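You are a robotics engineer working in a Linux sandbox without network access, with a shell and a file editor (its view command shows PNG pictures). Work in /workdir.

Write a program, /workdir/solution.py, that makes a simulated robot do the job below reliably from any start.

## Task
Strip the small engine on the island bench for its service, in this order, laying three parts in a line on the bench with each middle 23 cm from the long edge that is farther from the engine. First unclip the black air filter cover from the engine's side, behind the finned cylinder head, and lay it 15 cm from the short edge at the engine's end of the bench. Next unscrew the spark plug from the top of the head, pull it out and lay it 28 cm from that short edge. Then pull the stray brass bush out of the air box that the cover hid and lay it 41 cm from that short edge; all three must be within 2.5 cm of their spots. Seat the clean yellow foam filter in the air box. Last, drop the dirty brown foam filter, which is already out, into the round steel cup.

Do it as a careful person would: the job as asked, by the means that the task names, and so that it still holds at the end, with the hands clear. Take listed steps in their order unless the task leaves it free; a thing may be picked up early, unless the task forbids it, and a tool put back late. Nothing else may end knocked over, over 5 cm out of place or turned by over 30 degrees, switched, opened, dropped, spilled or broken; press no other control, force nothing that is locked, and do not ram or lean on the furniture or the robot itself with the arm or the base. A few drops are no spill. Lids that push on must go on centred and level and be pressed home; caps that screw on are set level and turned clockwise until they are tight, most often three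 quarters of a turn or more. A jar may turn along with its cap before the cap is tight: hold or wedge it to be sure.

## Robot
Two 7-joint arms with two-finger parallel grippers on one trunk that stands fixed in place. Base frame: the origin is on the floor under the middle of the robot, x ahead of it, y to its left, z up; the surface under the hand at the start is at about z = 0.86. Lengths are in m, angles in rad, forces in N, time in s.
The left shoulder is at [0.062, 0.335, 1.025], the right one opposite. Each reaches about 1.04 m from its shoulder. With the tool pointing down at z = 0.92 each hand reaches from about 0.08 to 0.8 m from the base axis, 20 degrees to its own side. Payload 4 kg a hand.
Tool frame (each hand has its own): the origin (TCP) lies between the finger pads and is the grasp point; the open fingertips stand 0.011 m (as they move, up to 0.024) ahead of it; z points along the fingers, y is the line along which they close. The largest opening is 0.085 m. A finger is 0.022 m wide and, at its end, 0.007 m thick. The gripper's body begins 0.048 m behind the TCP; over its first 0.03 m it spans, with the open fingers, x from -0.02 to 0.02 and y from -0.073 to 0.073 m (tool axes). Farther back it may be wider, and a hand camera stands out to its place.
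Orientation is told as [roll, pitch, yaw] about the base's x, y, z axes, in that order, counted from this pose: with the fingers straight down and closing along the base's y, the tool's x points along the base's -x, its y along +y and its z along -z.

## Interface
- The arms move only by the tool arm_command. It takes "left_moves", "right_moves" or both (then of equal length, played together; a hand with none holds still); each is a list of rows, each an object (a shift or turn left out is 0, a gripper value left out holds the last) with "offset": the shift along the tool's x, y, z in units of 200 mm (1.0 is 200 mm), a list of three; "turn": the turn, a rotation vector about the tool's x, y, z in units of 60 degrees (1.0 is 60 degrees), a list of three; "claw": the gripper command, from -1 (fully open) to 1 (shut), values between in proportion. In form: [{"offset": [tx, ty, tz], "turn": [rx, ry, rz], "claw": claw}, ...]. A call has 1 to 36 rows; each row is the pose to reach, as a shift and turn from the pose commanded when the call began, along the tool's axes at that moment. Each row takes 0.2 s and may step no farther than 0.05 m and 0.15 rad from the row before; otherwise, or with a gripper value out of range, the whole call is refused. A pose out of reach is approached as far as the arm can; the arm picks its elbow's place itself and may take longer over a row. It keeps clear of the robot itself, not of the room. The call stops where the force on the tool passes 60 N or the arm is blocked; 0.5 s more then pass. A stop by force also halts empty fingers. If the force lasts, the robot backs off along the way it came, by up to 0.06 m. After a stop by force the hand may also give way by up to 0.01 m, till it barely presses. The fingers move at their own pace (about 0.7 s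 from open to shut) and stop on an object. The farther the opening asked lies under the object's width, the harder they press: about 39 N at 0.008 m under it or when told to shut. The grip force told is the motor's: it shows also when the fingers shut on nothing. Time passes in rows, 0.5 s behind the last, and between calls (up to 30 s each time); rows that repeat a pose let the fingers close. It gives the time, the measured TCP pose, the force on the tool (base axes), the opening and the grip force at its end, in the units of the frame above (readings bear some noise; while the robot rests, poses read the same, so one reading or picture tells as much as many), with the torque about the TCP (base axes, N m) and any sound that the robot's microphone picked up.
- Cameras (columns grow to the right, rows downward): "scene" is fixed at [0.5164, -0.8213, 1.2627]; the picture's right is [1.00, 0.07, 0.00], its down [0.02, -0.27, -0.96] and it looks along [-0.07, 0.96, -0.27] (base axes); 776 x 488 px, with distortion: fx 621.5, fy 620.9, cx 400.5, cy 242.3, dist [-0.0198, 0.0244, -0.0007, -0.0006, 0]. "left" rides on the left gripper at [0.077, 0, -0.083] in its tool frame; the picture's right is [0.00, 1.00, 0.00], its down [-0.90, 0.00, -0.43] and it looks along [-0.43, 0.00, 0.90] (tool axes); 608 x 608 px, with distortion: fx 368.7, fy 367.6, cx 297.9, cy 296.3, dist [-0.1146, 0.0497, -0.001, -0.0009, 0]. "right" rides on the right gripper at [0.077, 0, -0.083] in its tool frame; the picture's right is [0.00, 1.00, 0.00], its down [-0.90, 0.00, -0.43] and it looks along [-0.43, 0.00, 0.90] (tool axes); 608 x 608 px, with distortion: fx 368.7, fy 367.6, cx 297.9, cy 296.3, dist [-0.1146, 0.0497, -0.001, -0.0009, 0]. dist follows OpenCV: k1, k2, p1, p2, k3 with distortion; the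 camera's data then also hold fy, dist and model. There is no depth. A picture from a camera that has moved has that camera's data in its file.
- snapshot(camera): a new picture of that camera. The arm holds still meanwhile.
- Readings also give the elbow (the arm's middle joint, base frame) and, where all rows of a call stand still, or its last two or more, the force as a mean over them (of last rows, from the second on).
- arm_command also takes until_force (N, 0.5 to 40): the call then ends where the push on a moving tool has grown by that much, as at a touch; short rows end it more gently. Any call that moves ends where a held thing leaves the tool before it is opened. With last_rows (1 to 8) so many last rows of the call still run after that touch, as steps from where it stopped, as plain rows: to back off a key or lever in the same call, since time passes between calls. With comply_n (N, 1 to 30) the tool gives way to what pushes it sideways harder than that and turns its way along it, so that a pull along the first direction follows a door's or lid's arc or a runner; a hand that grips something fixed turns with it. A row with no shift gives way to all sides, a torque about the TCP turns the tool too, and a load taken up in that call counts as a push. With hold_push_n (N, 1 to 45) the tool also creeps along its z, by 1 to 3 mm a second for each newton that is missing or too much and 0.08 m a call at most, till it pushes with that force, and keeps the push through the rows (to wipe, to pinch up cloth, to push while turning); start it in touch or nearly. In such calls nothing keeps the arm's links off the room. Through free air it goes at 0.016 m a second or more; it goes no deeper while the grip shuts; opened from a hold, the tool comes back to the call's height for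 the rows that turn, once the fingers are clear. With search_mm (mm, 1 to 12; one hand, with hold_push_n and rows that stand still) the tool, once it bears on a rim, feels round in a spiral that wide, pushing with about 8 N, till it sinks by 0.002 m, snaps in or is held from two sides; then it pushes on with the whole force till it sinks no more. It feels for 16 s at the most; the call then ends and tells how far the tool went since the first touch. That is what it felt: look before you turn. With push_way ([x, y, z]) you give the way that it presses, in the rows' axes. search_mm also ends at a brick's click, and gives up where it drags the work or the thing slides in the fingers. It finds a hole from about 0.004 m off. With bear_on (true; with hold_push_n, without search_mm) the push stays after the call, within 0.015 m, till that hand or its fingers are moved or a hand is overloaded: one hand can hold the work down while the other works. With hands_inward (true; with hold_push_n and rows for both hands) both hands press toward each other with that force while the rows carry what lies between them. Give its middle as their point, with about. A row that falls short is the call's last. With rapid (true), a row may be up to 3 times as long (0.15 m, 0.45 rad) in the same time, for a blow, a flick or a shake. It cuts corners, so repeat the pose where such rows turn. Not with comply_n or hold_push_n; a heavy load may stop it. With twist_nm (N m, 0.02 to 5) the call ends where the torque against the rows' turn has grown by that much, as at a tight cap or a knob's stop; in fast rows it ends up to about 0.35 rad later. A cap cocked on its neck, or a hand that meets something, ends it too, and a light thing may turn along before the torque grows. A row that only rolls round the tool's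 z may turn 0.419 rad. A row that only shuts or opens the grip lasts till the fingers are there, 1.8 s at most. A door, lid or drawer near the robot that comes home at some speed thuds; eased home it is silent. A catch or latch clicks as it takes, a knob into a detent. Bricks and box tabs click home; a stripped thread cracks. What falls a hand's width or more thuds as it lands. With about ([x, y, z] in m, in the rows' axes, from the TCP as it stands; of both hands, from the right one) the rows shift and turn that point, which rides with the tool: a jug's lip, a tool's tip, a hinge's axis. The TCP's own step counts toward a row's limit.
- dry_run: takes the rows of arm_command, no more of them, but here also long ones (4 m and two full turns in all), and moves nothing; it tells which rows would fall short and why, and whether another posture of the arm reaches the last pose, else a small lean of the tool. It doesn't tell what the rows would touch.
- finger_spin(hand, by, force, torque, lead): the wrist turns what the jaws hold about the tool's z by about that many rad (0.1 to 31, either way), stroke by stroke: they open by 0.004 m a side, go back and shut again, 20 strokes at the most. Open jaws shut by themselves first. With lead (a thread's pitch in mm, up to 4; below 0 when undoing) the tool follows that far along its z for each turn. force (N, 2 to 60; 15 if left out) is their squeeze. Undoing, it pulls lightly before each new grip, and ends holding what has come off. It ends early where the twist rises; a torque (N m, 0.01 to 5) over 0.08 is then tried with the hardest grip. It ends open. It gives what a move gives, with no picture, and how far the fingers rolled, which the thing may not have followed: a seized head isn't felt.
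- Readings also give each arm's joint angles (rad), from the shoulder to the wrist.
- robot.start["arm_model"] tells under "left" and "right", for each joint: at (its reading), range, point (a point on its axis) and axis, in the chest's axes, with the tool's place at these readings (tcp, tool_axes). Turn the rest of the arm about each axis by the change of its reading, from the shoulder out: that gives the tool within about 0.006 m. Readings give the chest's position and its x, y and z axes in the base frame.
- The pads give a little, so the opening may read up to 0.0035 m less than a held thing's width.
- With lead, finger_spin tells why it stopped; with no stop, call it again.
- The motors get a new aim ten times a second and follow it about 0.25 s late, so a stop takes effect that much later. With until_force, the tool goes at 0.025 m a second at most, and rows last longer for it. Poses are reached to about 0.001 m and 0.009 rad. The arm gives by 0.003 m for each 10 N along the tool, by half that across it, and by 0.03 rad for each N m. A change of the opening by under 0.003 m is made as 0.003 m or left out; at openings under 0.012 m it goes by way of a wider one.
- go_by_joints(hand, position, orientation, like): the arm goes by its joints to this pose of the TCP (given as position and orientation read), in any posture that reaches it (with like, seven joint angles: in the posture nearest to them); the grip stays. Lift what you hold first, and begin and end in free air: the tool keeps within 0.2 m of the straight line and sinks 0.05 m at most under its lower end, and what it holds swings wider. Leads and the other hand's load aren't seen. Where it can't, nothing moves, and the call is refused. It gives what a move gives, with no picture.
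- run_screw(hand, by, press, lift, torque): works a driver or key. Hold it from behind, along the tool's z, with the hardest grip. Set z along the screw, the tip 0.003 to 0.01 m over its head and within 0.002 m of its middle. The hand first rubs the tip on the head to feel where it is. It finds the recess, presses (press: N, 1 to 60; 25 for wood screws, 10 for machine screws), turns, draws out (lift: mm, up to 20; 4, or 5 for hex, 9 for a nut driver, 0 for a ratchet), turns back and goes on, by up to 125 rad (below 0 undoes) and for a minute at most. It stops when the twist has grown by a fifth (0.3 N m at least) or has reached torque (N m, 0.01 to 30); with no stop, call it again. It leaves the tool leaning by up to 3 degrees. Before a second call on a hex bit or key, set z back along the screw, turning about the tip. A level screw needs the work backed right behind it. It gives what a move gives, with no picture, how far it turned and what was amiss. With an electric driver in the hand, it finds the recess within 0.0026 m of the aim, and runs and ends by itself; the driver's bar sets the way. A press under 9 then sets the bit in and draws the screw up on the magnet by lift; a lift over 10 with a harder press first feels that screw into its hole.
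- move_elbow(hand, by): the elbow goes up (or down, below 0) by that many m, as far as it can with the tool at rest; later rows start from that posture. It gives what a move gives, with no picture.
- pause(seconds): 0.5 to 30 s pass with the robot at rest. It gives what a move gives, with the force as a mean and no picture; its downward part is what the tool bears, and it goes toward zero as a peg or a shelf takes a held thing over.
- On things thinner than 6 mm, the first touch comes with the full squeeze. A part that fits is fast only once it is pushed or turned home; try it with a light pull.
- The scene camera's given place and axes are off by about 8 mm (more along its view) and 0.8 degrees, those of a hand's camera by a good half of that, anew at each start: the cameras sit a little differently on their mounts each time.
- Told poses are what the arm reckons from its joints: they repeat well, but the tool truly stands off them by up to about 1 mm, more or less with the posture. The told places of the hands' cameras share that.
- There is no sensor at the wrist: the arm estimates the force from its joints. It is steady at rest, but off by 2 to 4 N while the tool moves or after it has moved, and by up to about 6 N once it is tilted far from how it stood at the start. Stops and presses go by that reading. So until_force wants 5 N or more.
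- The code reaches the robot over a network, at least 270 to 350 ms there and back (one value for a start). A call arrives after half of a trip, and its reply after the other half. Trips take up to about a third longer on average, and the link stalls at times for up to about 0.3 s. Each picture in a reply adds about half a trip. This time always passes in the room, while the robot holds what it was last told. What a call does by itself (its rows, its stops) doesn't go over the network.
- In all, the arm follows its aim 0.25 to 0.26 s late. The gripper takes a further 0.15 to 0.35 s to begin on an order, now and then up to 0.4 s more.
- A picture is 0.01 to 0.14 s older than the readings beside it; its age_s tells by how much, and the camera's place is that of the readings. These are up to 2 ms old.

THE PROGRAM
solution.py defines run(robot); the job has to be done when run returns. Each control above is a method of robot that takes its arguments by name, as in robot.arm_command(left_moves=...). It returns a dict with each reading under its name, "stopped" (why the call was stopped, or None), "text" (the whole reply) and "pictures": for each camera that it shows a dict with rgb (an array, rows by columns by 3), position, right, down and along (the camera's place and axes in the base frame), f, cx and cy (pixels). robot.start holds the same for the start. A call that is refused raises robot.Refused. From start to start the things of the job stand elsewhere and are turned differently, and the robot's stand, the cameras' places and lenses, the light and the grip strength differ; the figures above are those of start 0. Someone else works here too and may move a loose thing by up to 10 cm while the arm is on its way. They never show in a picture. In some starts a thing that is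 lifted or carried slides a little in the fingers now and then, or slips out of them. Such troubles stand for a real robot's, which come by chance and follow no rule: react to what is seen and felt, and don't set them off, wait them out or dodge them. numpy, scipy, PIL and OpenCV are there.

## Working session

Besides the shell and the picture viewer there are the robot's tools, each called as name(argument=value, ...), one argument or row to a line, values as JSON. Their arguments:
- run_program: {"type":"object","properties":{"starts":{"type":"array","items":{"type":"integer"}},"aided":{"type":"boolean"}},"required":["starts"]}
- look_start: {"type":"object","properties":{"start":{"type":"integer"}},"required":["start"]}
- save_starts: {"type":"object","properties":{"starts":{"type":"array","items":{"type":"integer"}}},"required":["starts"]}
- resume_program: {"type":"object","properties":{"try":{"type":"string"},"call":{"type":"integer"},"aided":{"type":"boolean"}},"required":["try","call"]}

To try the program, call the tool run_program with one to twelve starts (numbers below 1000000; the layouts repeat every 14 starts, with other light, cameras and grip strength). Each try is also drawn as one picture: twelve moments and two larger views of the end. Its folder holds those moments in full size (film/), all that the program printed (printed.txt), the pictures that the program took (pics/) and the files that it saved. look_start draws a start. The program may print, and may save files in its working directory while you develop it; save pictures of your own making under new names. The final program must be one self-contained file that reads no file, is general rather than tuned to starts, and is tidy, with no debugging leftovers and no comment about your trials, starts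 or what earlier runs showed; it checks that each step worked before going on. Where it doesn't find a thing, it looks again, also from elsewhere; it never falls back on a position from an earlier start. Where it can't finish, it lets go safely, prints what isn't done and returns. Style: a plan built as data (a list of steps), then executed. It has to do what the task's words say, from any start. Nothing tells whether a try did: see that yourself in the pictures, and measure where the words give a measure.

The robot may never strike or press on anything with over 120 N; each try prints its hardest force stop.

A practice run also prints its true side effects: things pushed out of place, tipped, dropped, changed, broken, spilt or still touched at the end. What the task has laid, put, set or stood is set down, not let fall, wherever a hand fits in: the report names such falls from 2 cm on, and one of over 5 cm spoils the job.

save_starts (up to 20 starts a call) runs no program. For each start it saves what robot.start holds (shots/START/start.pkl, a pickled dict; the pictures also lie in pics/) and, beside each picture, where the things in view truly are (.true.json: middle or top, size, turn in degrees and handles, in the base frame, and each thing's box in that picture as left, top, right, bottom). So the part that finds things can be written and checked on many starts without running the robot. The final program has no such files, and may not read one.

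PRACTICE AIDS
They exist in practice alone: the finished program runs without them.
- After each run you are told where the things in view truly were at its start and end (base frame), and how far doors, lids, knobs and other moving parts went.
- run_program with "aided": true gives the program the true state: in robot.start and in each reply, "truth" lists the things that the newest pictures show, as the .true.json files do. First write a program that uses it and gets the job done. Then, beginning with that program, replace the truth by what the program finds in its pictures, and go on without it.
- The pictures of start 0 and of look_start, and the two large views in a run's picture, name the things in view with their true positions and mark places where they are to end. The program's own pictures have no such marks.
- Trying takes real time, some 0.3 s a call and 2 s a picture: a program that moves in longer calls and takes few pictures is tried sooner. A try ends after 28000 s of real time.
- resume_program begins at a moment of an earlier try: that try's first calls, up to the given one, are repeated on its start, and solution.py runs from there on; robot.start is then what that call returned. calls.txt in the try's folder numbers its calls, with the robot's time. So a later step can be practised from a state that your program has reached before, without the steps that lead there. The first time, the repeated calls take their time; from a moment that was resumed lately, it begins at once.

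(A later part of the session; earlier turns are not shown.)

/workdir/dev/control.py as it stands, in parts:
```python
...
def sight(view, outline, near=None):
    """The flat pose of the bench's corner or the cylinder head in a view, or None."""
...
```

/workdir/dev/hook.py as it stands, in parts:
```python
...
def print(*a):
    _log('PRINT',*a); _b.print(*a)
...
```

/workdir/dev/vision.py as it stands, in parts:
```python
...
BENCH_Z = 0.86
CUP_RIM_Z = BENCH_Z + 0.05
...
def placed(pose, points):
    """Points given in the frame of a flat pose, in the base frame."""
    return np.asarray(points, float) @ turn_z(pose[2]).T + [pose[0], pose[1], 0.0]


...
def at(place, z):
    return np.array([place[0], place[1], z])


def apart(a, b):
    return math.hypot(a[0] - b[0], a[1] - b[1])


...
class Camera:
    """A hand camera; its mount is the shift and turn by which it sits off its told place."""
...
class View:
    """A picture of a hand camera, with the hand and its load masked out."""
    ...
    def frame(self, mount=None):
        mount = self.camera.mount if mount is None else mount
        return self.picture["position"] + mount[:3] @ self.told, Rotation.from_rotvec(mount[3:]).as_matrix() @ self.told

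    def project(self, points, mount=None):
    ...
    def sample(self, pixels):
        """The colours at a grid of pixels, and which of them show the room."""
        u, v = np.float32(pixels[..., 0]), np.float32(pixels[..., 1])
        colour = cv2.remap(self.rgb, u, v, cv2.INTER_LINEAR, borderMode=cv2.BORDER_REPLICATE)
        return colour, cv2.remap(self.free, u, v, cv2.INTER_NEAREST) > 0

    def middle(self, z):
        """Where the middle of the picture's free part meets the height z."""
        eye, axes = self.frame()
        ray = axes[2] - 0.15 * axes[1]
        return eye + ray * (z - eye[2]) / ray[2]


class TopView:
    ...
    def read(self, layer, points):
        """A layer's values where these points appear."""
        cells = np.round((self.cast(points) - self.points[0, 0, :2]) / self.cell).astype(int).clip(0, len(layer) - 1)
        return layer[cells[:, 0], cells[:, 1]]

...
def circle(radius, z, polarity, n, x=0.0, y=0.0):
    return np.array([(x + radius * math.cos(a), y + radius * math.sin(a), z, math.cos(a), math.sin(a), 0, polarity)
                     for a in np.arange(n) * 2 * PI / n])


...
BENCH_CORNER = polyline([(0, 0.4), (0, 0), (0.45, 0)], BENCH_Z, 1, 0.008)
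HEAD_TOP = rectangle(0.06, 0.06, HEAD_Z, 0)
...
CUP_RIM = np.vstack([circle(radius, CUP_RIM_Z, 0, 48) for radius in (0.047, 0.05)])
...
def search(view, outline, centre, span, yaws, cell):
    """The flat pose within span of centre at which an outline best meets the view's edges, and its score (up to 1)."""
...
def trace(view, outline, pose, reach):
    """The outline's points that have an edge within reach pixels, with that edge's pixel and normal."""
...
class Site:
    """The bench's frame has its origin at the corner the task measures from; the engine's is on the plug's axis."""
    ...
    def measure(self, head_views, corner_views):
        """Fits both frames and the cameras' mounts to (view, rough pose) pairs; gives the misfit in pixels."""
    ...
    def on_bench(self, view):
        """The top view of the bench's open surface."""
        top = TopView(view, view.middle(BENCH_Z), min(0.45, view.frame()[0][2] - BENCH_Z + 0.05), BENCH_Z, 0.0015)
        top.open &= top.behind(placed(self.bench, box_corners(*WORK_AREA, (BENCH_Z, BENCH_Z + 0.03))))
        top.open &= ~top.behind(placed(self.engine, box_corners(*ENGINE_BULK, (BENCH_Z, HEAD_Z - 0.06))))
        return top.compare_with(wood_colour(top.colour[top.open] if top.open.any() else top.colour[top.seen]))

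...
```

```bash
cd /workdir; cat dev/hook.py dev/build.sh dev/lg.sh dev/mont.py; cat dev/t5.py; cat dev/ds.py
```

```text
# ---- dev hook
import pickle as _pk, builtins as _b, time as _t
def _log(*a):
    with open('log.txt','a') as f: _b.print(*a,file=f)
def print(*a):
    _log('PRINT',*a); _b.print(*a)
class _R:
    def __init__(s,r): s.r=r; s.start=r.start; s.Refused=r.Refused; s.n=0; s.job=None
    def __getattr__(s,name):
        def f(**k):
            import inspect
            who='/'.join(x.function for x in inspect.stack(0)[1:9][::-1] if x.function not in('run','_run','carry_out','command','<listcomp>','<genexpr>','<module>'))
            o=getattr(s.r,name)(**k); s.n+=1
            if name=='snapshot':
                c=k['camera']; j=_J[0]; arm=getattr(j,c)
                p=dict(o['pictures'][c],cam=c,mount=arm.camera.mount,loaded=arm.hold is not None,bench=j.site.bench,engine=j.site.engine,tcp=arm.aim,who=who)
                _pk.dump((p,o.get('truth')),open(f'{s.n:03d}_{c[0]}.pkl','wb'))
                _log(s.n,who,'SNAP',[(x['name'][:9],x.get('centre'),x.get('tilt')) for x in o.get('truth',[]) if any(w in x['name'] for w in('foam','cover','spark','bush','cup'))])
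            else:
                h='left' if 'left_moves' in k else 'right'
                _log(s.n,who,h[0],'t',o['time_s'],o[h+'_position'],o[h+'_orientation'],'F',o[h+'_force'],'gap',o[h+'_finger_gap'],o[h+'_grip_force'],'q',o[h+'_joint angles'],o['stopped'] or '',[l[:200] for l in o['text'].split('\n') if not l.startswith(('left_','right_','chest','time','left joints','right joints','stopped'))] or '')
            return o
        return f
_J=[]; _init=Job.__init__
def _i(self,robot): _init(self,robot); _J.append(self)
Job.__init__=_i
_run=run
def run(robot):
    _run(_R(robot)); j=_J[0]; _log('SITE',j.site.bench,j.site.engine,j.left.camera.mount,j.right.camera.mount)
#!/bin/bash
cd /workdir
if [ "$1" = final ]; then cat dev/vision.py dev/control.py > solution.py; else cat dev/vision.py dev/control.py dev/hook.py $2 > solution.py; fi
python3 -m py_compile solution.py && rm -rf __pycache__
#!/bin/bash
# lg.sh run from to
awk -v a=$2 -v b=$3 '($1+0>=a && $1+0<=b) || $1=="PRINT"' runs/$1/log.txt | sed -E 's/ q \[[^]]*\]//; s/stopped in row ([0-9]+) \([a-z]+ hand\): the force on the tool changed.*/TOUCH \1/' | cut -c1-${4:-210}
import sys,cv2,numpy as np,pickle
out=sys.argv[1]; cols=int(sys.argv[2]); sz=int(sys.argv[3]); fs=sys.argv[4:]
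rows=(len(fs)+cols-1)//cols
M=np.zeros((rows*sz,cols*sz,3),np.uint8)
for i,f in enumerate(fs):
    if f.endswith('pkl'):
        p=pickle.load(open(f,'rb')); p=p[0] if isinstance(p,tuple) else p; im=np.ascontiguousarray(p['rgb'][...,::-1])
    else: im=cv2.imread(f)
    k=sz/max(im.shape[:2]); im=cv2.resize(im,None,fx=k,fy=k,interpolation=cv2.INTER_AREA)[:sz,:sz]
    cv2.putText(im,f.replace('runs/','').replace('start','s')[-36:],(4,14),0,0.45,(0,255,0),1)
    M[i//cols*sz:i//cols*sz+im.shape[0],i%cols*sz:i%cols*sz+im.shape[1]]=im
cv2.imwrite(out,M)
import sys,glob,pickle,time; sys.path.insert(0,'dev')
import vision as V; from vision import *
def T(t,n):
    l=[x for x in t if x['name']==n]; return l[0] if l else None
F={'new foam air filter':find_clean_foam,'dirty foam air filter':find_dirty_foam,'bronze bush':find_bush,'air filter cover':find_cover,'sooty spark plug':find_plug,'steel parts cup':find_cup}
want=sys.argv[1:] 
R={}
for r in sorted(glob.glob('runs/00[56]_*')):
    cams={'left':Camera(),'right':Camera()}; W={}
    for tag in ('l0','l1','l2','l3','l4','r0','r1','r2'):
        p,t=pickle.load(open(glob.glob(f'{r}/*_{tag}.pkl')[0],'rb')); W[tag]=View(p,cams[p['cam']])
        if tag=='l0': pl=np.array([*T(t,'sooty spark plug')['centre'][:2],0])
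    co=pl+[-0.22,-0.6,0]
    s=Site()
    m=s.measure([(W[k],search(W[k],HEAD_TOP,pl,0.03,[-0.03,0,0.03],0.002)[0]) for k in ('l0','l1','l2','l3')],[(W[k],search(W[k],BENCH_CORNER,co,0.04,np.arange(-0.06,0.061,0.015),0.004)[0]) for k in ('l4','r0','r1','r2')])
    if 0: print(r,round(m,2),np.round((s.engine-pl)*1000,1),np.round((s.bench-co)*1000,1))
    for f in sorted(glob.glob(r+'/*.pkl')):
        p,t=pickle.load(open(f,'rb'))
        if p['cam']=='scene': continue
        tag=f.split('/')[-1][3:-4]
        if tag in('plug_turn','foam_in','foam_press','cover_grip','foam_grip','cup2','foam_rel'): continue
        loaded=tag in('cover_up','cover_over','foam_up','foam_over','dirty_up','cup0','cup1','plug_up','bush_up','bush_over') or (tag=='plug_over' and p['gap']<0.03)
        v=View(p,cams[p['cam']],loaded)
        if p['gap']<0.07 and not loaded: v.free[330:]=0
        if v.frame()[1][2][2]>-0.6: continue
        top=s.on_bench(v)
        for n,fn in F.items():
            if want and not any(w in n for w in want): continue
            t0=time.time(); q=fn(top); dt=time.time()-t0; o=T(t,n); sc=0; extra=0
            vis=False
            if o and o['centre'][2]<0.9:
                h=o.get('size',[0.062])[0]/2*1.0+0.004
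                if 'plug' in n: h=0.035
                vis=not loaded or 'cup' in n
                P=np.array([[o['centre'][0]+a*h,o['centre'][1]+b*h,z] for a in(-1,0,1) for b in(-1,0,1) for z in (0.86,2*o['centre'][2]-0.86)])
                vis=v.sample(v.project(P)[None])[1].all()
            e=apart(q,o['centre']) if (q is not None and o) else None
            R.setdefault(n,[]).append((f,q is not None,vis,e,sc,dt,extra))
for n,l in R.items():
    good=[x for x in l if x[1] and x[3] is not None and x[3]<0.02]
    gv=[x for x in good if x[2]]; gp=[x for x in good if not x[2]]
    false=[x for x in l if x[1] and (x[3] is None or x[3]>=0.02)]
    miss=[x for x in l if x[2] and x not in good]
    k=1 if n in('sooty spark plug','steel parts cup') else 1000
    print(n,'time',round(np.mean([x[5] for x in l]),3))
    for name,g in(('full',gv),('part',gp)):
        if g: print('  ',name,len(g),'err',np.round(np.percentile([x[3]*1000 for x in g],[50,90,100]),1),'score',np.round(np.percentile([x[4]*k for x in g],[0,10,50,90,100]),2))
    print('   bad',[(x[0][5:-4],round(x[3]*1000,1),round(x[4]*k,2)) for x in good if x[3]>0.005][:12])
    print('   false',len(false),[(x[0][5:-4],round(x[4]*k,2),x[6]) for x in sorted(false,key=lambda x:x[4]*(1 if k>1 else -1))][:8])
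    print('   miss',len(miss),[x[0][5:-4] for x in miss][:12])
    if 'cover' in n: print('   rib',sorted(x[6] for x in good)[:8], sorted(x[6] for x in false)[-8:])
import sys,glob,pickle,time,os; sys.path.insert(0,'dev')
import vision as V; from vision import *
def T(t,n):
    l=[x for x in t if x['name']==n]; return l[0] if l else None
_c={}
def site(r):
    if r in _c: return _c[r]
    cams={'left':Camera(),'right':Camera()}; W={}
    for tag in ('l0','l1','l2','l3','l4','r0','r1','r2'):
        p,t=pickle.load(open(glob.glob(f'{r}/*_{tag}.pkl')[0],'rb')); W[tag]=View(p,cams[p['cam']])
        if tag=='l0': pl=np.array([*T(t,'sooty spark plug')['centre'][:2],0])
    co=pl+[-0.22,-0.6,0]
    s=Site()
    s.measure([(W[k],search(W[k],HEAD_TOP,pl,0.03,[-0.03,0,0.03],0.002)[0]) for k in ('l0','l1','l2','l3')],[(W[k],search(W[k],BENCH_CORNER,co,0.04,np.arange(-0.06,0.061,0.015),0.004)[0]) for k in ('l4','r0','r1','r2')])
    _c[r]=s,cams; return _c[r]
def load(f):
    s,cams=site(os.path.dirname(f)); p,t=pickle.load(open(f,'rb')); tag=f.split('/')[-1][3:-4]
    loaded=tag in('cover_up','cover_over','foam_up','foam_over','dirty_up','cup0','cup1','plug_up','bush_up','bush_over') or (tag=='plug_over' and p['gap']<0.03)
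    v=View(p,cams[p['cam']],loaded)
    if p['gap']<0.07 and not loaded: v.free[330:]=0
    return s,v,t
def draw(top,q=None,S=400):
    rgb=top.view.sample(top.view.project(top.points))[0].clip(0,255).astype(np.uint8)[...,::-1].copy(); rgb[~top.open]//=3
    def cm(a): return cv2.applyColorMap(np.uint8(np.clip(a*500+128,0,255)),cv2.COLORMAP_JET)
    if q is not None:
        c=((q[:2]-top.points[0,0,:2])/top.cell)[::-1]; cv2.drawMarker(rgb,tuple(int(x) for x in c),(0,0,255),0,20)
    l=top.light
    return np.vstack([cv2.resize(x,(S,S),interpolation=cv2.INTER_AREA) for x in (rgb,cm(top.yellowness),cm(top.redness),cm((l-0.6)/2))])
```

```bash
cd /workdir; ls runs/007_start11/ | tr '\n' ' '; dev/lg.sh 007_start11 112 145 260; python3 dev/mont.py z.png 4 400 runs/007_start11/11[79]_r.pkl runs/007_start11/1[23]?_r.pkl
```

```text
001_r.pkl 006_r.pkl 008_r.pkl 011_l.pkl 013_l.pkl 015_l.pkl 018_l.pkl 020_l.pkl 036_l.pkl 077_l.pkl 079_l.pkl 094_l.pkl 096_l.pkl 098_l.pkl 114_l.pkl 117_r.pkl 119_r.pkl 121_r.pkl 123_r.pkl 129_r.pkl 131_r.pkl 133_r.pkl 135_r.pkl 137_r.pkl 139_r.pkl 141_r.pkl 143_r.pkl 145_r.pkl 147_r.pkl 149_r.pkl 151_r.pkl 153_r.pkl 155_r.pkl 157_r.pkl 159_r.pkl 161_r.pkl 163_r.pkl 165_r.pkl 167_r.pkl 169_r.pkl 171_r.pkl 173_r.pkl 175_r.pkl 177_r.pkl 179_r.pkl 181_r.pkl 183_r.pkl 185_r.pkl 187_r.pkl 189_r.pkl 191_r.pkl 193_r.pkl 195_r.pkl 197_r.pkl 199_r.pkl 201_r.pkl 203_r.pkl 205_r.pkl 207_r.pkl 209_r.pkl 211_r.pkl 213_r.pkl 215_r.pkl 217_r.pkl 219_r.pkl 221_r.pkl 223_r.pkl 225_r.pkl 227_r.pkl 229_r.pkl calls.txt film film.png log.txt pics printed.txt solution.py 112 filter_is_seated/look_at/travel/move l t 231.7 [0.5057, 0.3538, 1.1305] [-0.007, 0.157, -3.141] F [0.9, -0.9, -0.1] gap 0.0299 0.0  
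113 filter_is_seated/look_at/look/grip l t 233.5 [0.5055, 0.3539, 1.1308] [-0.007, 0.156, -3.141] F [0.9, -0.9, 0.0] gap 0.0847 0.2  
114 _run_code/filter_is_seated/look_at/look SNAP [('air filte', [0.4, -0.048, 0.876], 0), ('sooty spa', [0.525, -0.05, 0.87], 90), ('new foam ', [0.579, 0.355, 1.001], None), ('dirty foa', [0.77, -0.15, 0.872], None), ('steel par', [0.337, -0.17, 0.885], 0)]
115 locate/look_on_bench/look_at/travel/park/travel/move l t 237.1 [0.3506, 0.4499, 1.2203] [0.002, 0.004, -2.766] F [1.5, -0.9, 0.4] gap 0.0847 0.0  
116 discard_filter/locate_cup/locate/look_on_bench/look_at/travel/move r t 239.9 [0.2686, -0.2112, 1.0676] [0.002, 0.148, -2.609] F [-1.6, 0.5, 1.2] gap 0.0853 0.1  
117 discard_filter/locate_cup/locate/look_on_bench/look_at/look SNAP [('air filte', [0.4, -0.048, 0.876], 0), ('sooty spa', [0.525, -0.05, 0.87], 90), ('new foam ', [0.579, 0.355, 1.001], None), ('dirty foa', [0.77, -0.15, 0.872], None), ('steel par', [0.337, 
118 discard_filter/locate_cup/locate/look_on_bench/look_at/travel/move r t 241.9 [0.3125, -0.1963, 1.0676] [-0.002, 0.147, -2.633] F [-1.2, -2.4, 0.5] gap 0.0853 0.1  
119 discard_filter/locate_cup/locate/look_on_bench/look_at/look SNAP [('air filte', [0.4, -0.048, 0.876], 0), ('sooty spa', [0.525, -0.05, 0.87], 90), ('new foam ', [0.579, 0.355, 1.001], None), ('dirty foa', [0.77, -0.15, 0.872], None), ('steel par', [0.337, 
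120 discard_filter/fetch/locate/look_on_bench/look_at/travel/move r t 245.8 [0.6392, -0.1823, 1.0457] [-0.004, 0.365, -2.881] F [-1.2, -2.0, 1.7] gap 0.0853 0.1  
121 discard_filter/fetch/locate/look_on_bench/look_at/look SNAP [('air filte', [0.4, -0.048, 0.876], 0), ('sooty spa', [0.525, -0.05, 0.87], 90), ('bronze bu', [0.661, -0.047, 0.866], 0), ('new foam ', [0.579, 0.355, 1.001], None), ('dirty foa', [0.77, -0.15, 
122 discard_filter/fetch/travel/move r t 248.5 [0.7623, -0.1536, 0.9722] [-0.052, 0.199, 3.133] F [0.8, -1.5, 0.8] gap 0.0853 0.1  
123 _run_code/discard_filter/fetch/look SNAP [('air filte', [0.4, -0.048, 0.876], 0), ('sooty spa', [0.525, -0.05, 0.87], 90), ('bronze bu', [0.661, -0.047, 0.866], 0), ('new foam ', [0.579, 0.355, 1.001], None), ('dirty foa', [0.77, -0.15, 0.872], None), ('st
124 discard_filter/fetch/take/grip r t 250.5 [0.763, -0.1533, 0.9722] [-0.052, 0.201, 3.135] F [-0.3, -3.0, -1.4] gap 0.0824 0.0  
125 discard_filter/fetch/take/move r t 251.7 [0.7712, -0.1533, 0.9316] [-0.056, 0.209, 3.133] F [0.1, -1.6, 0.6] gap 0.0824 0.0  
126 discard_filter/fetch/take/lower/move r t 254.1 [0.7703, -0.1535, 0.8917] [-0.058, 0.216, 3.133] F [-1.4, -0.6, 3.0] gap 0.0824 0.0  
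127 discard_filter/fetch/take/grip r t 255.7 [0.7704, -0.1533, 0.8934] [-0.06, 0.218, 3.133] F [-0.8, -1.8, 2.9] gap 0.0473 4.1  
128 discard_filter/look_on_bench/look_at/travel/move r t 260.5 [0.2731, -0.2111, 1.0264] [0.005, 0.155, -2.606] F [0.2, -0.5, 0.0] gap 0.0467 2.3  
129 discard_filter/look_on_bench/look_at/look SNAP [('air filte', [0.4, -0.048, 0.876], 0), ('sooty spa', [0.525, -0.05, 0.87], 90), ('new foam ', [0.579, 0.355, 1.001], None), ('dirty foa', [0.273, -0.21, 1.001], None), ('steel par', [0.337, -0.17, 0.885], 0)
130 discard_filter/locate_cup/locate/look_on_bench/look_at/travel/move r t 262.2 [0.2726, -0.2115, 1.0675] [0.003, 0.152, -2.607] F [0.5, -0.8, -2.2] gap 0.0467 2.3  
131 discard_filter/locate_cup/locate/look_on_bench/look_at/look SNAP [('air filte', [0.4, -0.048, 0.876], 0), ('sooty spa', [0.525, -0.05, 0.87], 90), ('new foam ', [0.579, 0.355, 1.001], None), ('dirty foa', [0.271, -0.211, 1.042], None), ('steel par', [0.337
132 discard_filter/locate_cup/locate/look_on_bench/look_at/travel/move r t 264.2 [0.3125, -0.1966, 1.0669] [0.002, 0.148, -2.641] F [0.1, -1.0, 2.3] gap 0.0467 2.2  
133 discard_filter/locate_cup/locate/look_on_bench/look_at/look SNAP [('air filte', [0.4, -0.048, 0.876], 0), ('sooty spa', [0.525, -0.05, 0.87], 90), ('new foam ', [0.579, 0.355, 1.001], None), ('dirty foa', [0.311, -0.196, 1.041], None), ('steel par', [0.337
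134 discard_filter/locate_cup/locate/look_on_bench/look_at/travel/move r t 266.7 [0.3259, -0.0645, 1.0671] [-0.002, 0.152, -2.346] F [1.5, -0.7, 1.7] gap 0.0467 2.9  
135 discard_filter/locate_cup/locate/look_on_bench/look_at/look SNAP [('air filte', [0.4, -0.048, 0.876], 0), ('sooty spa', [0.525, -0.05, 0.87], 90), ('new foam ', [0.579, 0.355, 1.001], None), ('dirty foa', [0.325, -0.064, 1.042], None), ('steel par', [0.337
136 discard_filter/locate_cup/locate/look_on_bench/look_at/travel/move r t 270.0 [0.5177, -0.1833, 1.0671] [0.0, 0.152, -2.82] F [1.0, -0.2, 1.2] gap 0.0467 2.3  
137 discard_filter/locate_cup/locate/look_on_bench/look_at/look SNAP [('air filte', [0.4, -0.048, 0.876], 0), ('sooty spa', [0.525, -0.05, 0.87], 90), ('bronze bu', [0.661, -0.047, 0.866], 0), ('new foam ', [0.579, 0.355, 1.001], None), ('dirty foa', [0.516, -
138 discard_filter/locate_cup/locate/look_on_bench/look_at/travel/move r t 272.5 [0.5244, -0.0485, 1.0677] [0.003, 0.148, -2.585] F [0.3, 0.0, 0.4] gap 0.0467 2.1  
139 discard_filter/locate_cup/locate/look_on_bench/look_at/look SNAP [('air filte', [0.4, -0.048, 0.876], 0), ('sooty spa', [0.525, -0.05, 0.87], 90), ('bronze bu', [0.661, -0.047, 0.866], 0), ('new foam ', [0.579, 0.355, 1.001], None), ('dirty foa', [0.523, -
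140 discard_filter/locate_cup/locate/look_on_bench/look_at/travel/move r t 275.7 [0.3379, 0.0749, 1.0684] [0.0, 0.15, -2.163] F [0.1, -2.3, -0.3] gap 0.0467 2.6  
141 discard_filter/locate_cup/locate/look_on_bench/look_at/look SNAP [('air filte', [0.4, -0.048, 0.876], 0), ('sooty spa', [0.525, -0.05, 0.87], 90), ('new foam ', [0.579, 0.355, 1.001], None), ('dirty foa', [0.336, 0.076, 1.043], None), ('steel par', [0.337,
142 discard_filter/locate_cup/locate/look_on_bench/look_at/travel/move r t 278.4 [0.5034, 0.0631, 1.0472] [-0.007, 0.347, -2.403] F [0.6, -1.4, 1.9] gap 0.0467 2.1  
143 discard_filter/locate_cup/locate/look_on_bench/look_at/look SNAP [('air filte', [0.4, -0.048, 0.876], 0), ('sooty spa', [0.525, -0.05, 0.87], 90), ('bronze bu', [0.661, -0.047, 0.866], 0), ('new foam ', [0.579, 0.355, 1.001], None), ('dirty foa', [0.506, 0
144 discard_filter/locate_cup/locate/look_on_bench/look_at/travel/move r t 282.0 [0.6617, -0.1907, 1.029] [0.002, 0.487, -2.904] F [0.0, -0.2, 0.9] gap 0.0467 2.1  
145 discard_filter/locate_cup/locate/look_on_bench/look_at/look SNAP [('air filte', [0.4, -0.048, 0.876], 0), ('sooty spa', [0.525, -0.05, 0.87], 90), ('bronze bu', [0.661, -0.047, 0.866], 0), ('new foam ', [0.579, 0.355, 1.001], None), ('dirty foa', [0.669, -
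PRINT drop the dirty filter into the steel cup: the steel cup was not found
PRINT drop the dirty filter into the steel cup: the steel cup was not found
PRINT drop the dirty filter into the steel cup: the steel cup was not found
PRINT drop the dirty filter into the steel cup: the steel cup was not found
PRINT drop the dirty filter into the steel cup: the steel cup was not found
PRINT Not done: drop the dirty filter into the steel cup
```

View /workdir/z.png

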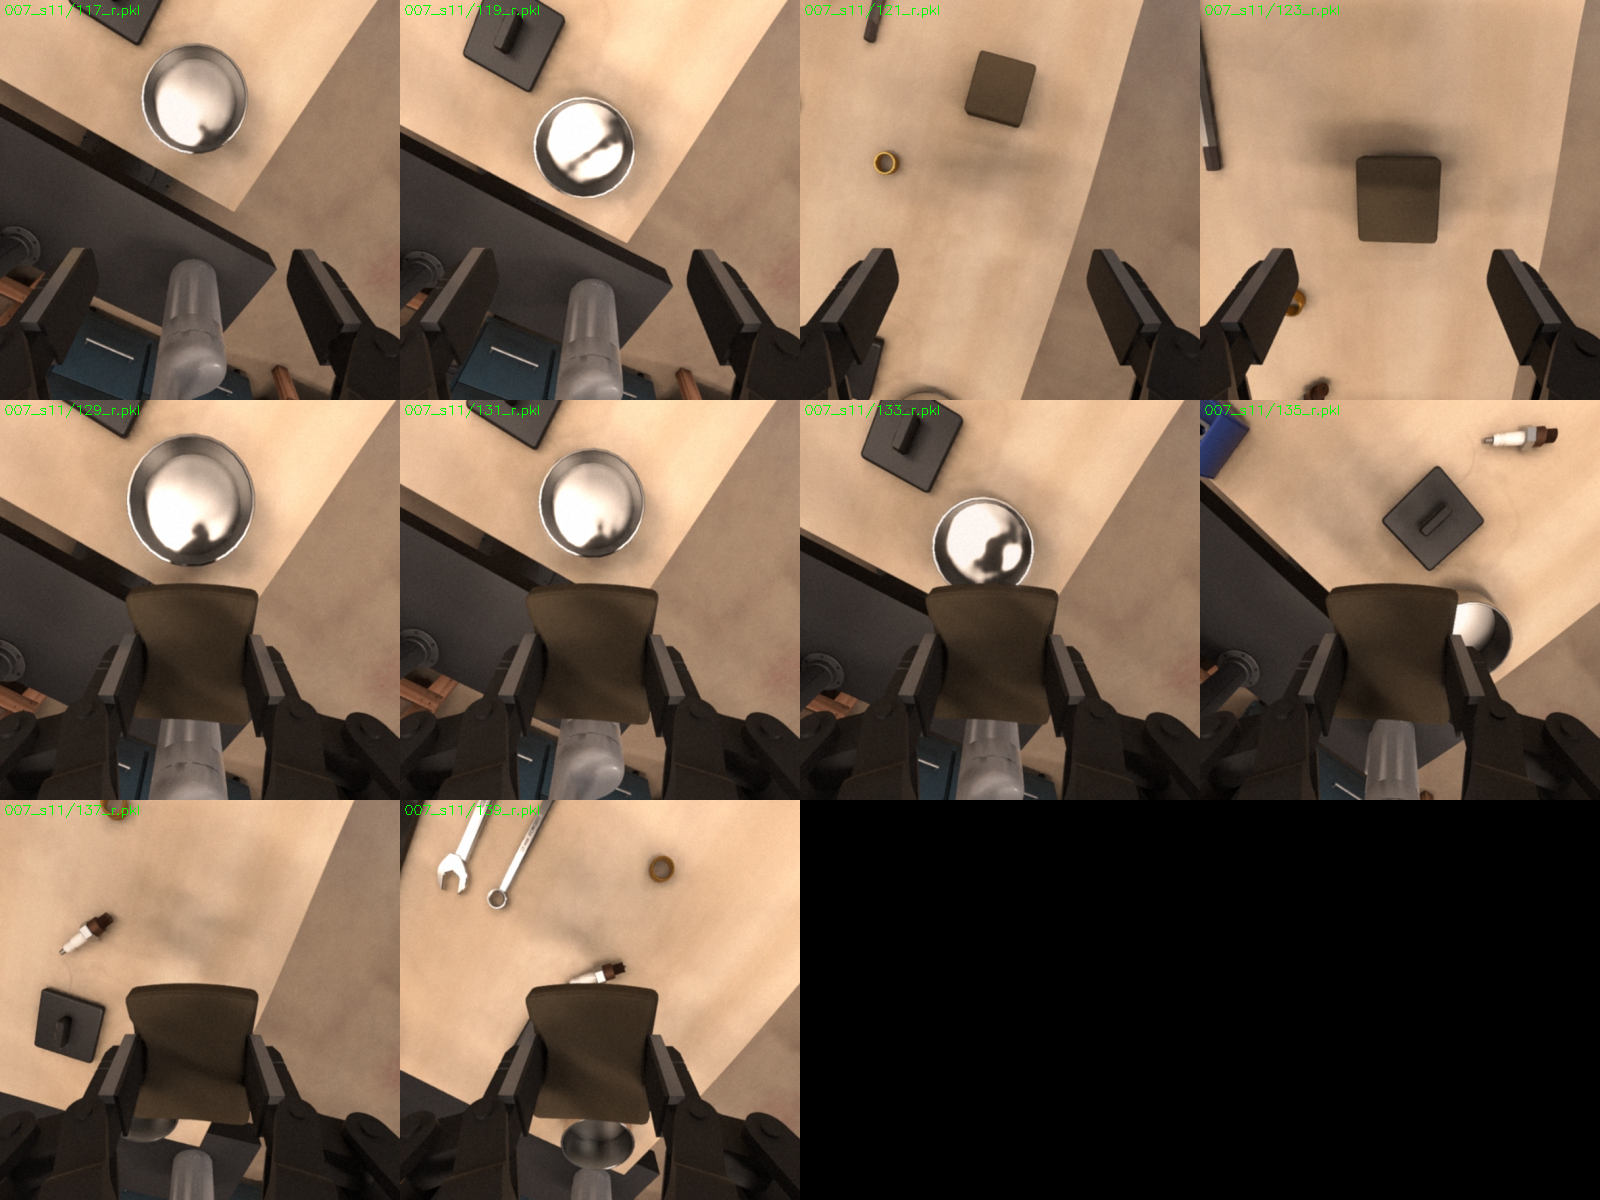

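```bash
cd /workdir; cat > dev/d2.py <<'E'
import sys,glob,pickle,time,os; sys.path.insert(0,'dev')
import vision as V; from vision import *
def T(t,n):
    l=[x for x in (t or []) if n in x['name']]; return l[0] if l else None
def load(f):
    p,t=pickle.load(open(f,'rb')); c=Camera(); c.mount=p['mount']; s=Site(); s.bench,s.engine=p['bench'],p['engine']
    return s,View(p,c,p['loaded']),t
def draw(top,q=None,S=400):
    rgb=top.view.sample(top.view.project(top.points))[0].clip(0,255).astype(np.uint8)[...,::-1].copy(); rgb[~top.open]//=3
    def cm(a): return cv2.applyColorMap(np.uint8(np.clip(a*500+128,0,255)),cv2.COLORMAP_JET)
    if q is not None:
        c=((q[:2]-top.points[0,0,:2])/top.cell)[::-1]; cv2.drawMarker(rgb,tuple(int(x) for x in c),(0,0,255),0,20)
    l=top.light
    return np.vstack([cv2.resize(x,(S,S),interpolation=cv2.INTER_AREA) for x in (rgb,cm(top.yellowness),cm(top.redness),cm((l-0.6)/2))])
E
python3 - <<'E'
import sys; sys.path.insert(0,'dev')
from d2 import *
for n in (117,119,129,131,133):
    s,v,t=load(f'runs/007_start11/{n}_r.pkl'); top=s.on_bench(v)
    pose, sc0 = search(top.view, CUP_RIM, top.view.middle(CUP_RIM_Z), 0.4 * len(top.seen) * top.cell, [0.0], 0.002)
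    pose, score = search(top.view, CUP_RIM, pose, 0.004, [0.0], 0.001)
    share_seen = top.read(top.seen, placed(pose, CUP_RIM[:, :3])).mean()
    print(n,pose,sc0,score,share_seen,top.read(top.open, at(pose, BENCH_Z)[None])[0],T(t,'cup')['centre'])
    for rs in ((0.047,0.05),(0.05,),(0.0505,),(0.0485,0.0505),(0.049,),(0.048,),(0.047,),(0.051,)):
        print('   ',rs,np.round(search(v,np.vstack([circle(r,CUP_RIM_Z,0,48) for r in rs]),pose,0.004,[0.],0.001)[1],2),end='')
    print()
E
```

```text
117 [ 0.33700998 -0.17390243  0.        ] 0.41074023 0.38506994 1.0 True [0.337, -0.17, 0.885]
    (0.047, 0.05) 0.39    (0.05,) 0.31    (0.0505,) 0.3    (0.0485, 0.0505) 0.3    (0.049,) 0.35    (0.048,) 0.48    (0.047,) 0.56    (0.051,) 0.27
119 [ 0.34042695 -0.17148368  0.        ] 0.47774434 0.42895734 1.0 True [0.337, -0.17, 0.885]
    (0.047, 0.05) 0.43    (0.05,) 0.39    (0.0505,) 0.35    (0.0485, 0.0505) 0.39    (0.049,) 0.43    (0.048,) 0.48    (0.047,) 0.58    (0.051,) 0.34
129 [ 0.33346231 -0.17463797  0.        ] 0.3436986 0.295391 0.75 True [0.337, -0.17, 0.885]
    (0.047, 0.05) 0.3    (0.05,) 0.29    (0.0505,) 0.28    (0.0485, 0.0505) 0.28    (0.049,) 0.32    (0.048,) 0.38    (0.047,) 0.43    (0.051,) 0.25
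131 [ 0.33579521 -0.17425291  0.        ] 0.33475065 0.33487234 0.8541666666666666 True [0.337, -0.17, 0.885]
    (0.047, 0.05) 0.33    (0.05,) 0.3    (0.0505,) 0.28    (0.0485, 0.0505) 0.28    (0.049,) 0.35    (0.048,) 0.41    (0.047,) 0.47    (0.051,) 0.25
133 [ 0.33212243 -0.1723069   0.        ] 0.21334742 0.27061176 0.4791666666666667 True [0.337, -0.17, 0.885]
    (0.047, 0.05) 0.27    (0.05,) 0.26    (0.0505,) 0.25    (0.0485, 0.0505) 0.25    (0.049,) 0.27    (0.048,) 0.29    (0.047,) 0.31    (0.051,) 0.24
```

```bash
cd /workdir; cat > dev/conv.py <<'E'
import sys; sys.path.insert(0,'dev')
from ds import *
os.makedirs('old',exist_ok=True)
for f in sorted(glob.glob('runs/00[56]_*/*.pkl')):
    p,t=pickle.load(open(f,'rb'))
    if p['cam']=='scene': continue
    tag=f.split('/')[-1][3:-4]
    if tag in('plug_turn','foam_in','foam_press','cover_grip','foam_grip','cup2','foam_rel'): continue
    s,v,t=load(f)
    loaded=tag in('cover_up','cover_over','foam_up','foam_over','dirty_up','cup0','cup1','plug_up','bush_up','bush_over') or (tag=='plug_over' and p['gap']<0.03)
    if p['gap']<0.07 and not loaded: continue
    p.update(mount=v.camera.mount,loaded=loaded,bench=s.bench,engine=s.engine,who=tag)
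    pickle.dump((p,t),open('old/'+f[5:].replace('/','_'),'wb'))
E
python3 dev/conv.py; ls old | wc -l; du -sh old; df -h . | tail -1
cat > dev/t6.py <<'E'
import sys; sys.path.insert(0,'dev')
from d2 import *
fs=sorted(glob.glob('old/*.pkl'))+sorted(glob.glob('runs/007_start8/*.pkl'))+sorted(glob.glob('runs/007_start11/*.pkl'))[:32]
R=[]
for f in fs:
    s,v,t=load(f)
    if s.bench is None or v.frame()[1][2][2]>-0.6: continue
    top=s.on_bench(v); o=T(t,'cup'); row=[]
    for rs in ((0.047,0.05),(0.047,),(0.0465,)):
        C=np.vstack([circle(r,CUP_RIM_Z,0,64) for r in rs])
        pose, sc0 = search(top.view, C, top.view.middle(CUP_RIM_Z), 0.4 * len(top.seen) * top.cell, [0.0], 0.002)
        pose, score = search(top.view, C, pose, 0.004, [0.0], 0.001)
        sh = top.read(top.seen, placed(pose, C[:, :3])).mean()
        fr=top.read(top.open, at(pose, BENCH_Z)[None])[0]
        e=apart(pose,o['centre']) if o else 9
        vis=v.sample(v.project(placed([*o['centre'][:2],0],C[:,:3]))[None])[1].mean() if o else 0
        row.append((score,sh,fr,e,vis))
    R.append((f,row))
pickle.dump(R,open('/tmp/t6.pkl','wb'))
for k in range(3):
    A=np.array([r[k] for _,r in R],float)
    tr=(A[:,3]<0.012)&(A[:,1]>0.6); fa=(A[:,3]>=0.012)&(A[:,2]>0)&(A[:,1]>0.6)
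    print(k,'true',tr.sum(),np.round(np.sort(A[tr,0]/A[tr,1])[:8],2),'err',np.round(np.percentile(A[tr,3],[50,90,100])*1000,1),'false',np.round(np.sort(A[fa,0]/A[fa,1])[-8:],2),'lost',((A[:,4]>0.8)&~tr).sum())
    print([R[i][0] for i in np.argsort(-A[:,0]/np.maximum(A[:,1],.1)*fa)[:4]])
E
python3 dev/t6.py
```

```text
246
262M	old
/dev/vda        252G  2.7G   79G   4% /
0 true 62 [0.38 0.38 0.38 0.39 0.42 0.42 0.44 0.46] err [ 2.   4.4 10. ] false [0.22 0.22 0.22 0.22 0.23 0.25 0.31 0.31] lost 1
['old/005_start4_08_l4.pkl', 'old/005_start1_08_l4.pkl', 'old/006_start9_08_l4.pkl', 'old/005_start1_04_l0.pkl']
1 true 62 [0.46 0.49 0.49 0.5  0.51 0.51 0.52 0.52] err [1.9 5.4 8. ] false [0.25 0.25 0.27 0.28 0.3  0.3  0.33 0.35] lost 1
['old/005_start4_08_l4.pkl', 'old/005_start1_08_l4.pkl', 'runs/007_start11/135_r.pkl', 'old/006_start6_05_l1.pkl']
2 true 63 [0.44 0.44 0.45 0.45 0.46 0.46 0.47 0.47] err [2.1 5.9 7.9] false [0.27 0.27 0.27 0.28 0.3  0.32 0.34 0.37] lost 1
['old/005_start4_08_l4.pkl', 'old/005_start1_08_l4.pkl', 'runs/007_start11/135_r.pkl', 'old/006_start6_05_l1.pkl']
```

```bash
cd /workdir; python3 - <<'E'
import pickle,numpy as np
R=pickle.load(open('/tmp/t6.pkl','rb'))
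A=np.array([r[1] for _,r in R],float)
fa=(A[:,3]>=0.012)&(A[:,2]>0)&(A[:,1]>0.6)
for i in np.argsort(-A[:,0]/np.maximum(A[:,1],.1)*fa)[:6]: print(R[i][0],A[i].round(3))
tr=(A[:,3]<0.012)&(A[:,1]>0.6)
for i in np.where((A[:,4]>0.8)&~tr)[0]: print('lost',R[i][0],A[i].round(3))
for i in np.argsort(-A[:,3]*tr)[:10]: print(R[i][0],A[i].round(3))
E
```

```text
old/005_start4_08_l4.pkl [0.253 0.719 1.    0.024 0.578]
old/005_start1_08_l4.pkl [0.249 0.766 1.    0.544 0.   ]
runs/007_start11/135_r.pkl [0.184 0.609 1.    0.122 0.   ]
old/006_start6_05_l1.pkl [0.213 0.719 1.    0.437 0.   ]
old/006_start9_08_l4.pkl [0.249 0.875 1.    0.514 0.   ]
runs/007_start8/097_l.pkl [0.266 1.    1.    0.432 0.   ]
lost old/005_start3_44_cup3.pkl [0.234 1.    1.    0.103 1.   ]
runs/007_start8/128_r.pkl [0.477 0.891 1.    0.008 0.781]
runs/007_start8/135_r.pkl [0.596 1.    1.    0.007 1.   ]
runs/007_start8/118_r.pkl [0.544 1.    1.    0.007 1.   ]
runs/007_start8/147_r.pkl [0.607 1.    1.    0.007 1.   ]
old/005_start1_02_r1.pkl [0.679 1.    1.    0.007 1.   ]
old/005_start1_03_r2.pkl [0.411 0.609 1.    0.006 0.578]
old/005_start1_01_r0.pkl [0.688 1.    1.    0.006 1.   ]
runs/007_start11/117_r.pkl [0.547 1.    1.    0.004 1.   ]
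old/006_start9_03_r2.pkl [0.456 1.    1.    0.004 1.   ]
old/006_start13_21_plug_over.pkl [0.476 0.719 0.    0.004 0.75 ]
```

```bash
cd /workdir; tail -1 runs/007_start8/log.txt; tail -3 runs/007_start11/log.txt | grep -A2 SITE;  grep -A2 SITE runs/007_start8/log.txt; python3 - <<'E'
import sys; sys.path.insert(0,'dev')
from d2 import *
V.CUP_RIM=circle(0.047,CUP_RIM_Z,0,64)
for f in sorted(glob.glob('runs/007_start8/*.pkl')):
    s,v,t=load(f)
    if s.bench is None: continue
    top=s.on_bench(v); o=[]
    for n,fn in (('cup',find_cup),('dirty',find_dirty_foam),('cover',find_cover),('bush',find_bush),('spark',find_plug),('new foam',find_clean_foam)):
        q=fn(top); tt=T(t,n)
        if q is not None: o.append((n,np.round((q[:2]-tt['centre'][:2])*1000,1).tolist() if tt else None))
    print(f[-9:],np.round(v.picture['tcp'],2),o)
E
```

```text
SITE [ 0.19942807 -0.32953922 -0.00057589] [0.42064225 0.27009919 0.00108535] [ 0.00036575  0.00021133 -0.0049832  -0.01119074 -0.00969669  0.00290229] [-0.0030424   0.00113511 -0.00634178 -0.00134318 -0.02011186  0.00794816]
SITE [ 0.25183787 -0.27838694  0.00130076] [ 4.70115222e-01  3.20002081e-01 -2.35176968e-04] [-0.00245702  0.00412356  0.00272645  0.0055519   0.00251842  0.00478313] [ 0.00251983 -0.00631025  0.0253125   0.01072025  0.00280128  0.00699488]
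SITE [ 0.19942807 -0.32953922 -0.00057589] [0.42064225 0.27009919 0.00108535] [ 0.00036575  0.00021133 -0.0049832  -0.01119074 -0.00969669  0.00290229] [-0.0030424   0.00113511 -0.00634178 -0.00134318 -0.02011186  0.00794816]
037_l.pkl [ 0.31 -0.04  1.01 -0.12 -0.08 -0.99] [('cover', [-1.6, 0.6])]
078_l.pkl [ 0.43 -0.04  1.01 -0.11 -0.11 -0.81] [('spark', [-1.0, 0.6])]
080_l.pkl [ 0.46  0.31  1.13 -0.01 -0.15 -0.  ] []
095_l.pkl [ 0.54 -0.05  1.   -0.13 -0.16 -0.67] [('bush', [-0.8, 1.3]), ('spark', [-2.5, 2.1])]
097_l.pkl [ 0.27  0.11  1.13 -0.11 -0.1  -0.83] [('new foam', [-0.9, 1.3])]
099_l.pkl [0.32 0.05 0.97 0.   0.   0.03] [('new foam', [-0.2, 1.2])]
115_l.pkl [ 0.46  0.31  1.13 -0.01 -0.15  0.  ] []
118_r.pkl [ 0.33 -0.27  1.07  0.03 -0.14  0.25] [('cup', [6.6, 2.8]), ('cover', [2.2, 4.9])]
120_r.pkl [ 0.63 -0.22  1.06  0.05 -0.24  0.2 ] [('dirty', [1.3, 2.9]), ('bush', [0.3, 4.7])]
122_r.pkl [ 0.72 -0.2   0.97  0.   -0.02 -0.04] [('dirty', [1.4, 3.2])]
128_r.pkl [ 0.32 -0.27  1.03  0.04 -0.15  0.24] [('cup', [6.8, 4.2])]
135_r.pkl [ 0.32 -0.27  1.07  0.04 -0.15  0.24] [('cup', [6.2, 3.6]), ('dirty', [2.9, 2.0]), ('cover', [1.8, 4.4])]
138_l.pkl [ 0.31 -0.04  1.01 -0.13 -0.08 -0.99] [('cover', [-1.8, 0.9])]
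140_l.pkl [ 0.43 -0.05  1.01 -0.11 -0.1  -0.81] [('spark', [-0.7, 1.2])]
142_l.pkl [ 0.54 -0.05  1.   -0.13 -0.16 -0.67] [('bush', [-0.8, 1.3]), ('spark', [-2.1, 1.4])]
144_l.pkl [ 0.46  0.31  1.13 -0.01 -0.15  0.  ] []
147_r.pkl [ 0.32 -0.27  1.07  0.03 -0.14  0.24] [('cup', [5.9, 2.9]), ('dirty', [2.8, 1.5]), ('cover', [1.3, 4.2])]
```

```bash
cd /workdir; cat > dev/cal.py <<'E'
import sys; sys.path.insert(0,'dev')
from d2 import *
exec(open('dev/control.py').read())
def survey_files(r):
    fs=sorted(glob.glob(r+'/*.pkl')); out=[]
    for f in fs:
        p,t=pickle.load(open(f,'rb'))
        if 'survey' not in p['who'] and p['bench'] is not None: break
        out.append((p,t))
    return out
def replay(r):
    L=survey_files(r); cams={'left':Camera(),'right':Camera()}
    W=[View(p,cams[p['cam']]) for p,t in L]
    P=[T(t,'spark') for p,t in L if T(t,'spark')][0]['centre']; pl=np.array([P[0],P[1],0]); co=pl+[-0.22,-0.6,0]
    heads=[(v,q) for v in W[4:] if (q:=sight(v,HEAD_TOP,pl)) is not None]
    corners=[(v,q) for v in W[:4] if (q:=sight(v,BENCH_CORNER,co)) is not None]
    s=Site(); m=s.measure(heads,corners)
    return s,cams,W,m,pl,co,heads,corners
if __name__=='__main__':
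    ims=[]
    for r in sys.argv[1:]:
        s,cams,W,m,pl,co,heads,corners=replay(r)
        print(r,m,len(heads),len(corners),np.round((s.engine-pl)*1000,1),np.round((s.bench-co)*1000,1),[np.round(c.mount*1000,1) for c in cams.values()])
        row=[]
        for v in W[:4]:
            im=np.ascontiguousarray(v.rgb.astype(np.uint8)[...,::-1])
            for u in v.project(placed(co,BENCH_CORNER[:,:3]),np.zeros(6)): cv2.circle(im,tuple(int(x) for x in u),1,(0,0,255),-1)
            pts,px,nm=trace(v,BENCH_CORNER,s.bench,2)
            for u in px: cv2.circle(im,tuple(int(x) for x in u),1,(0,255,0),-1)
            res=((v.project(placed(s.bench,pts))-px)*nm).sum(1); print('  ',len(px),np.round(np.median(np.abs(res)),2) if len(px) else None)
            row.append(cv2.resize(im,(480,480)))
        ims.append(np.hstack(row))
    cv2.imwrite('z.png',np.vstack(ims))
E
python3 dev/cal.py runs/007_start8 runs/007_start11
```

```text
runs/007_start8 0.19238944006341507 4 4 [-0.8  1.6  1.1] [-0.6  0.5 -0.6] [array([  0.4,   0.2,  -5. , -11.2,  -9.7,   2.9]), array([ -3. ,   1.1,  -6.3,  -1.3, -20.1,   8. ])]
   99 0.14
   100 0.17
   85 0.1
   62 0.17
runs/007_start11 0.17403118457250746 4 4 [ 1.4  0.  -0.3] [1.8 1.6 1.3] [array([-2.5,  4.1,  2.7,  5.5,  2.5,  4.8]), array([ 2.5, -6.3, 25.3, 10.8,  2.8,  7. ])]
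   92 0.15
   90 0.1
   81 0.1
   65 0.19
```

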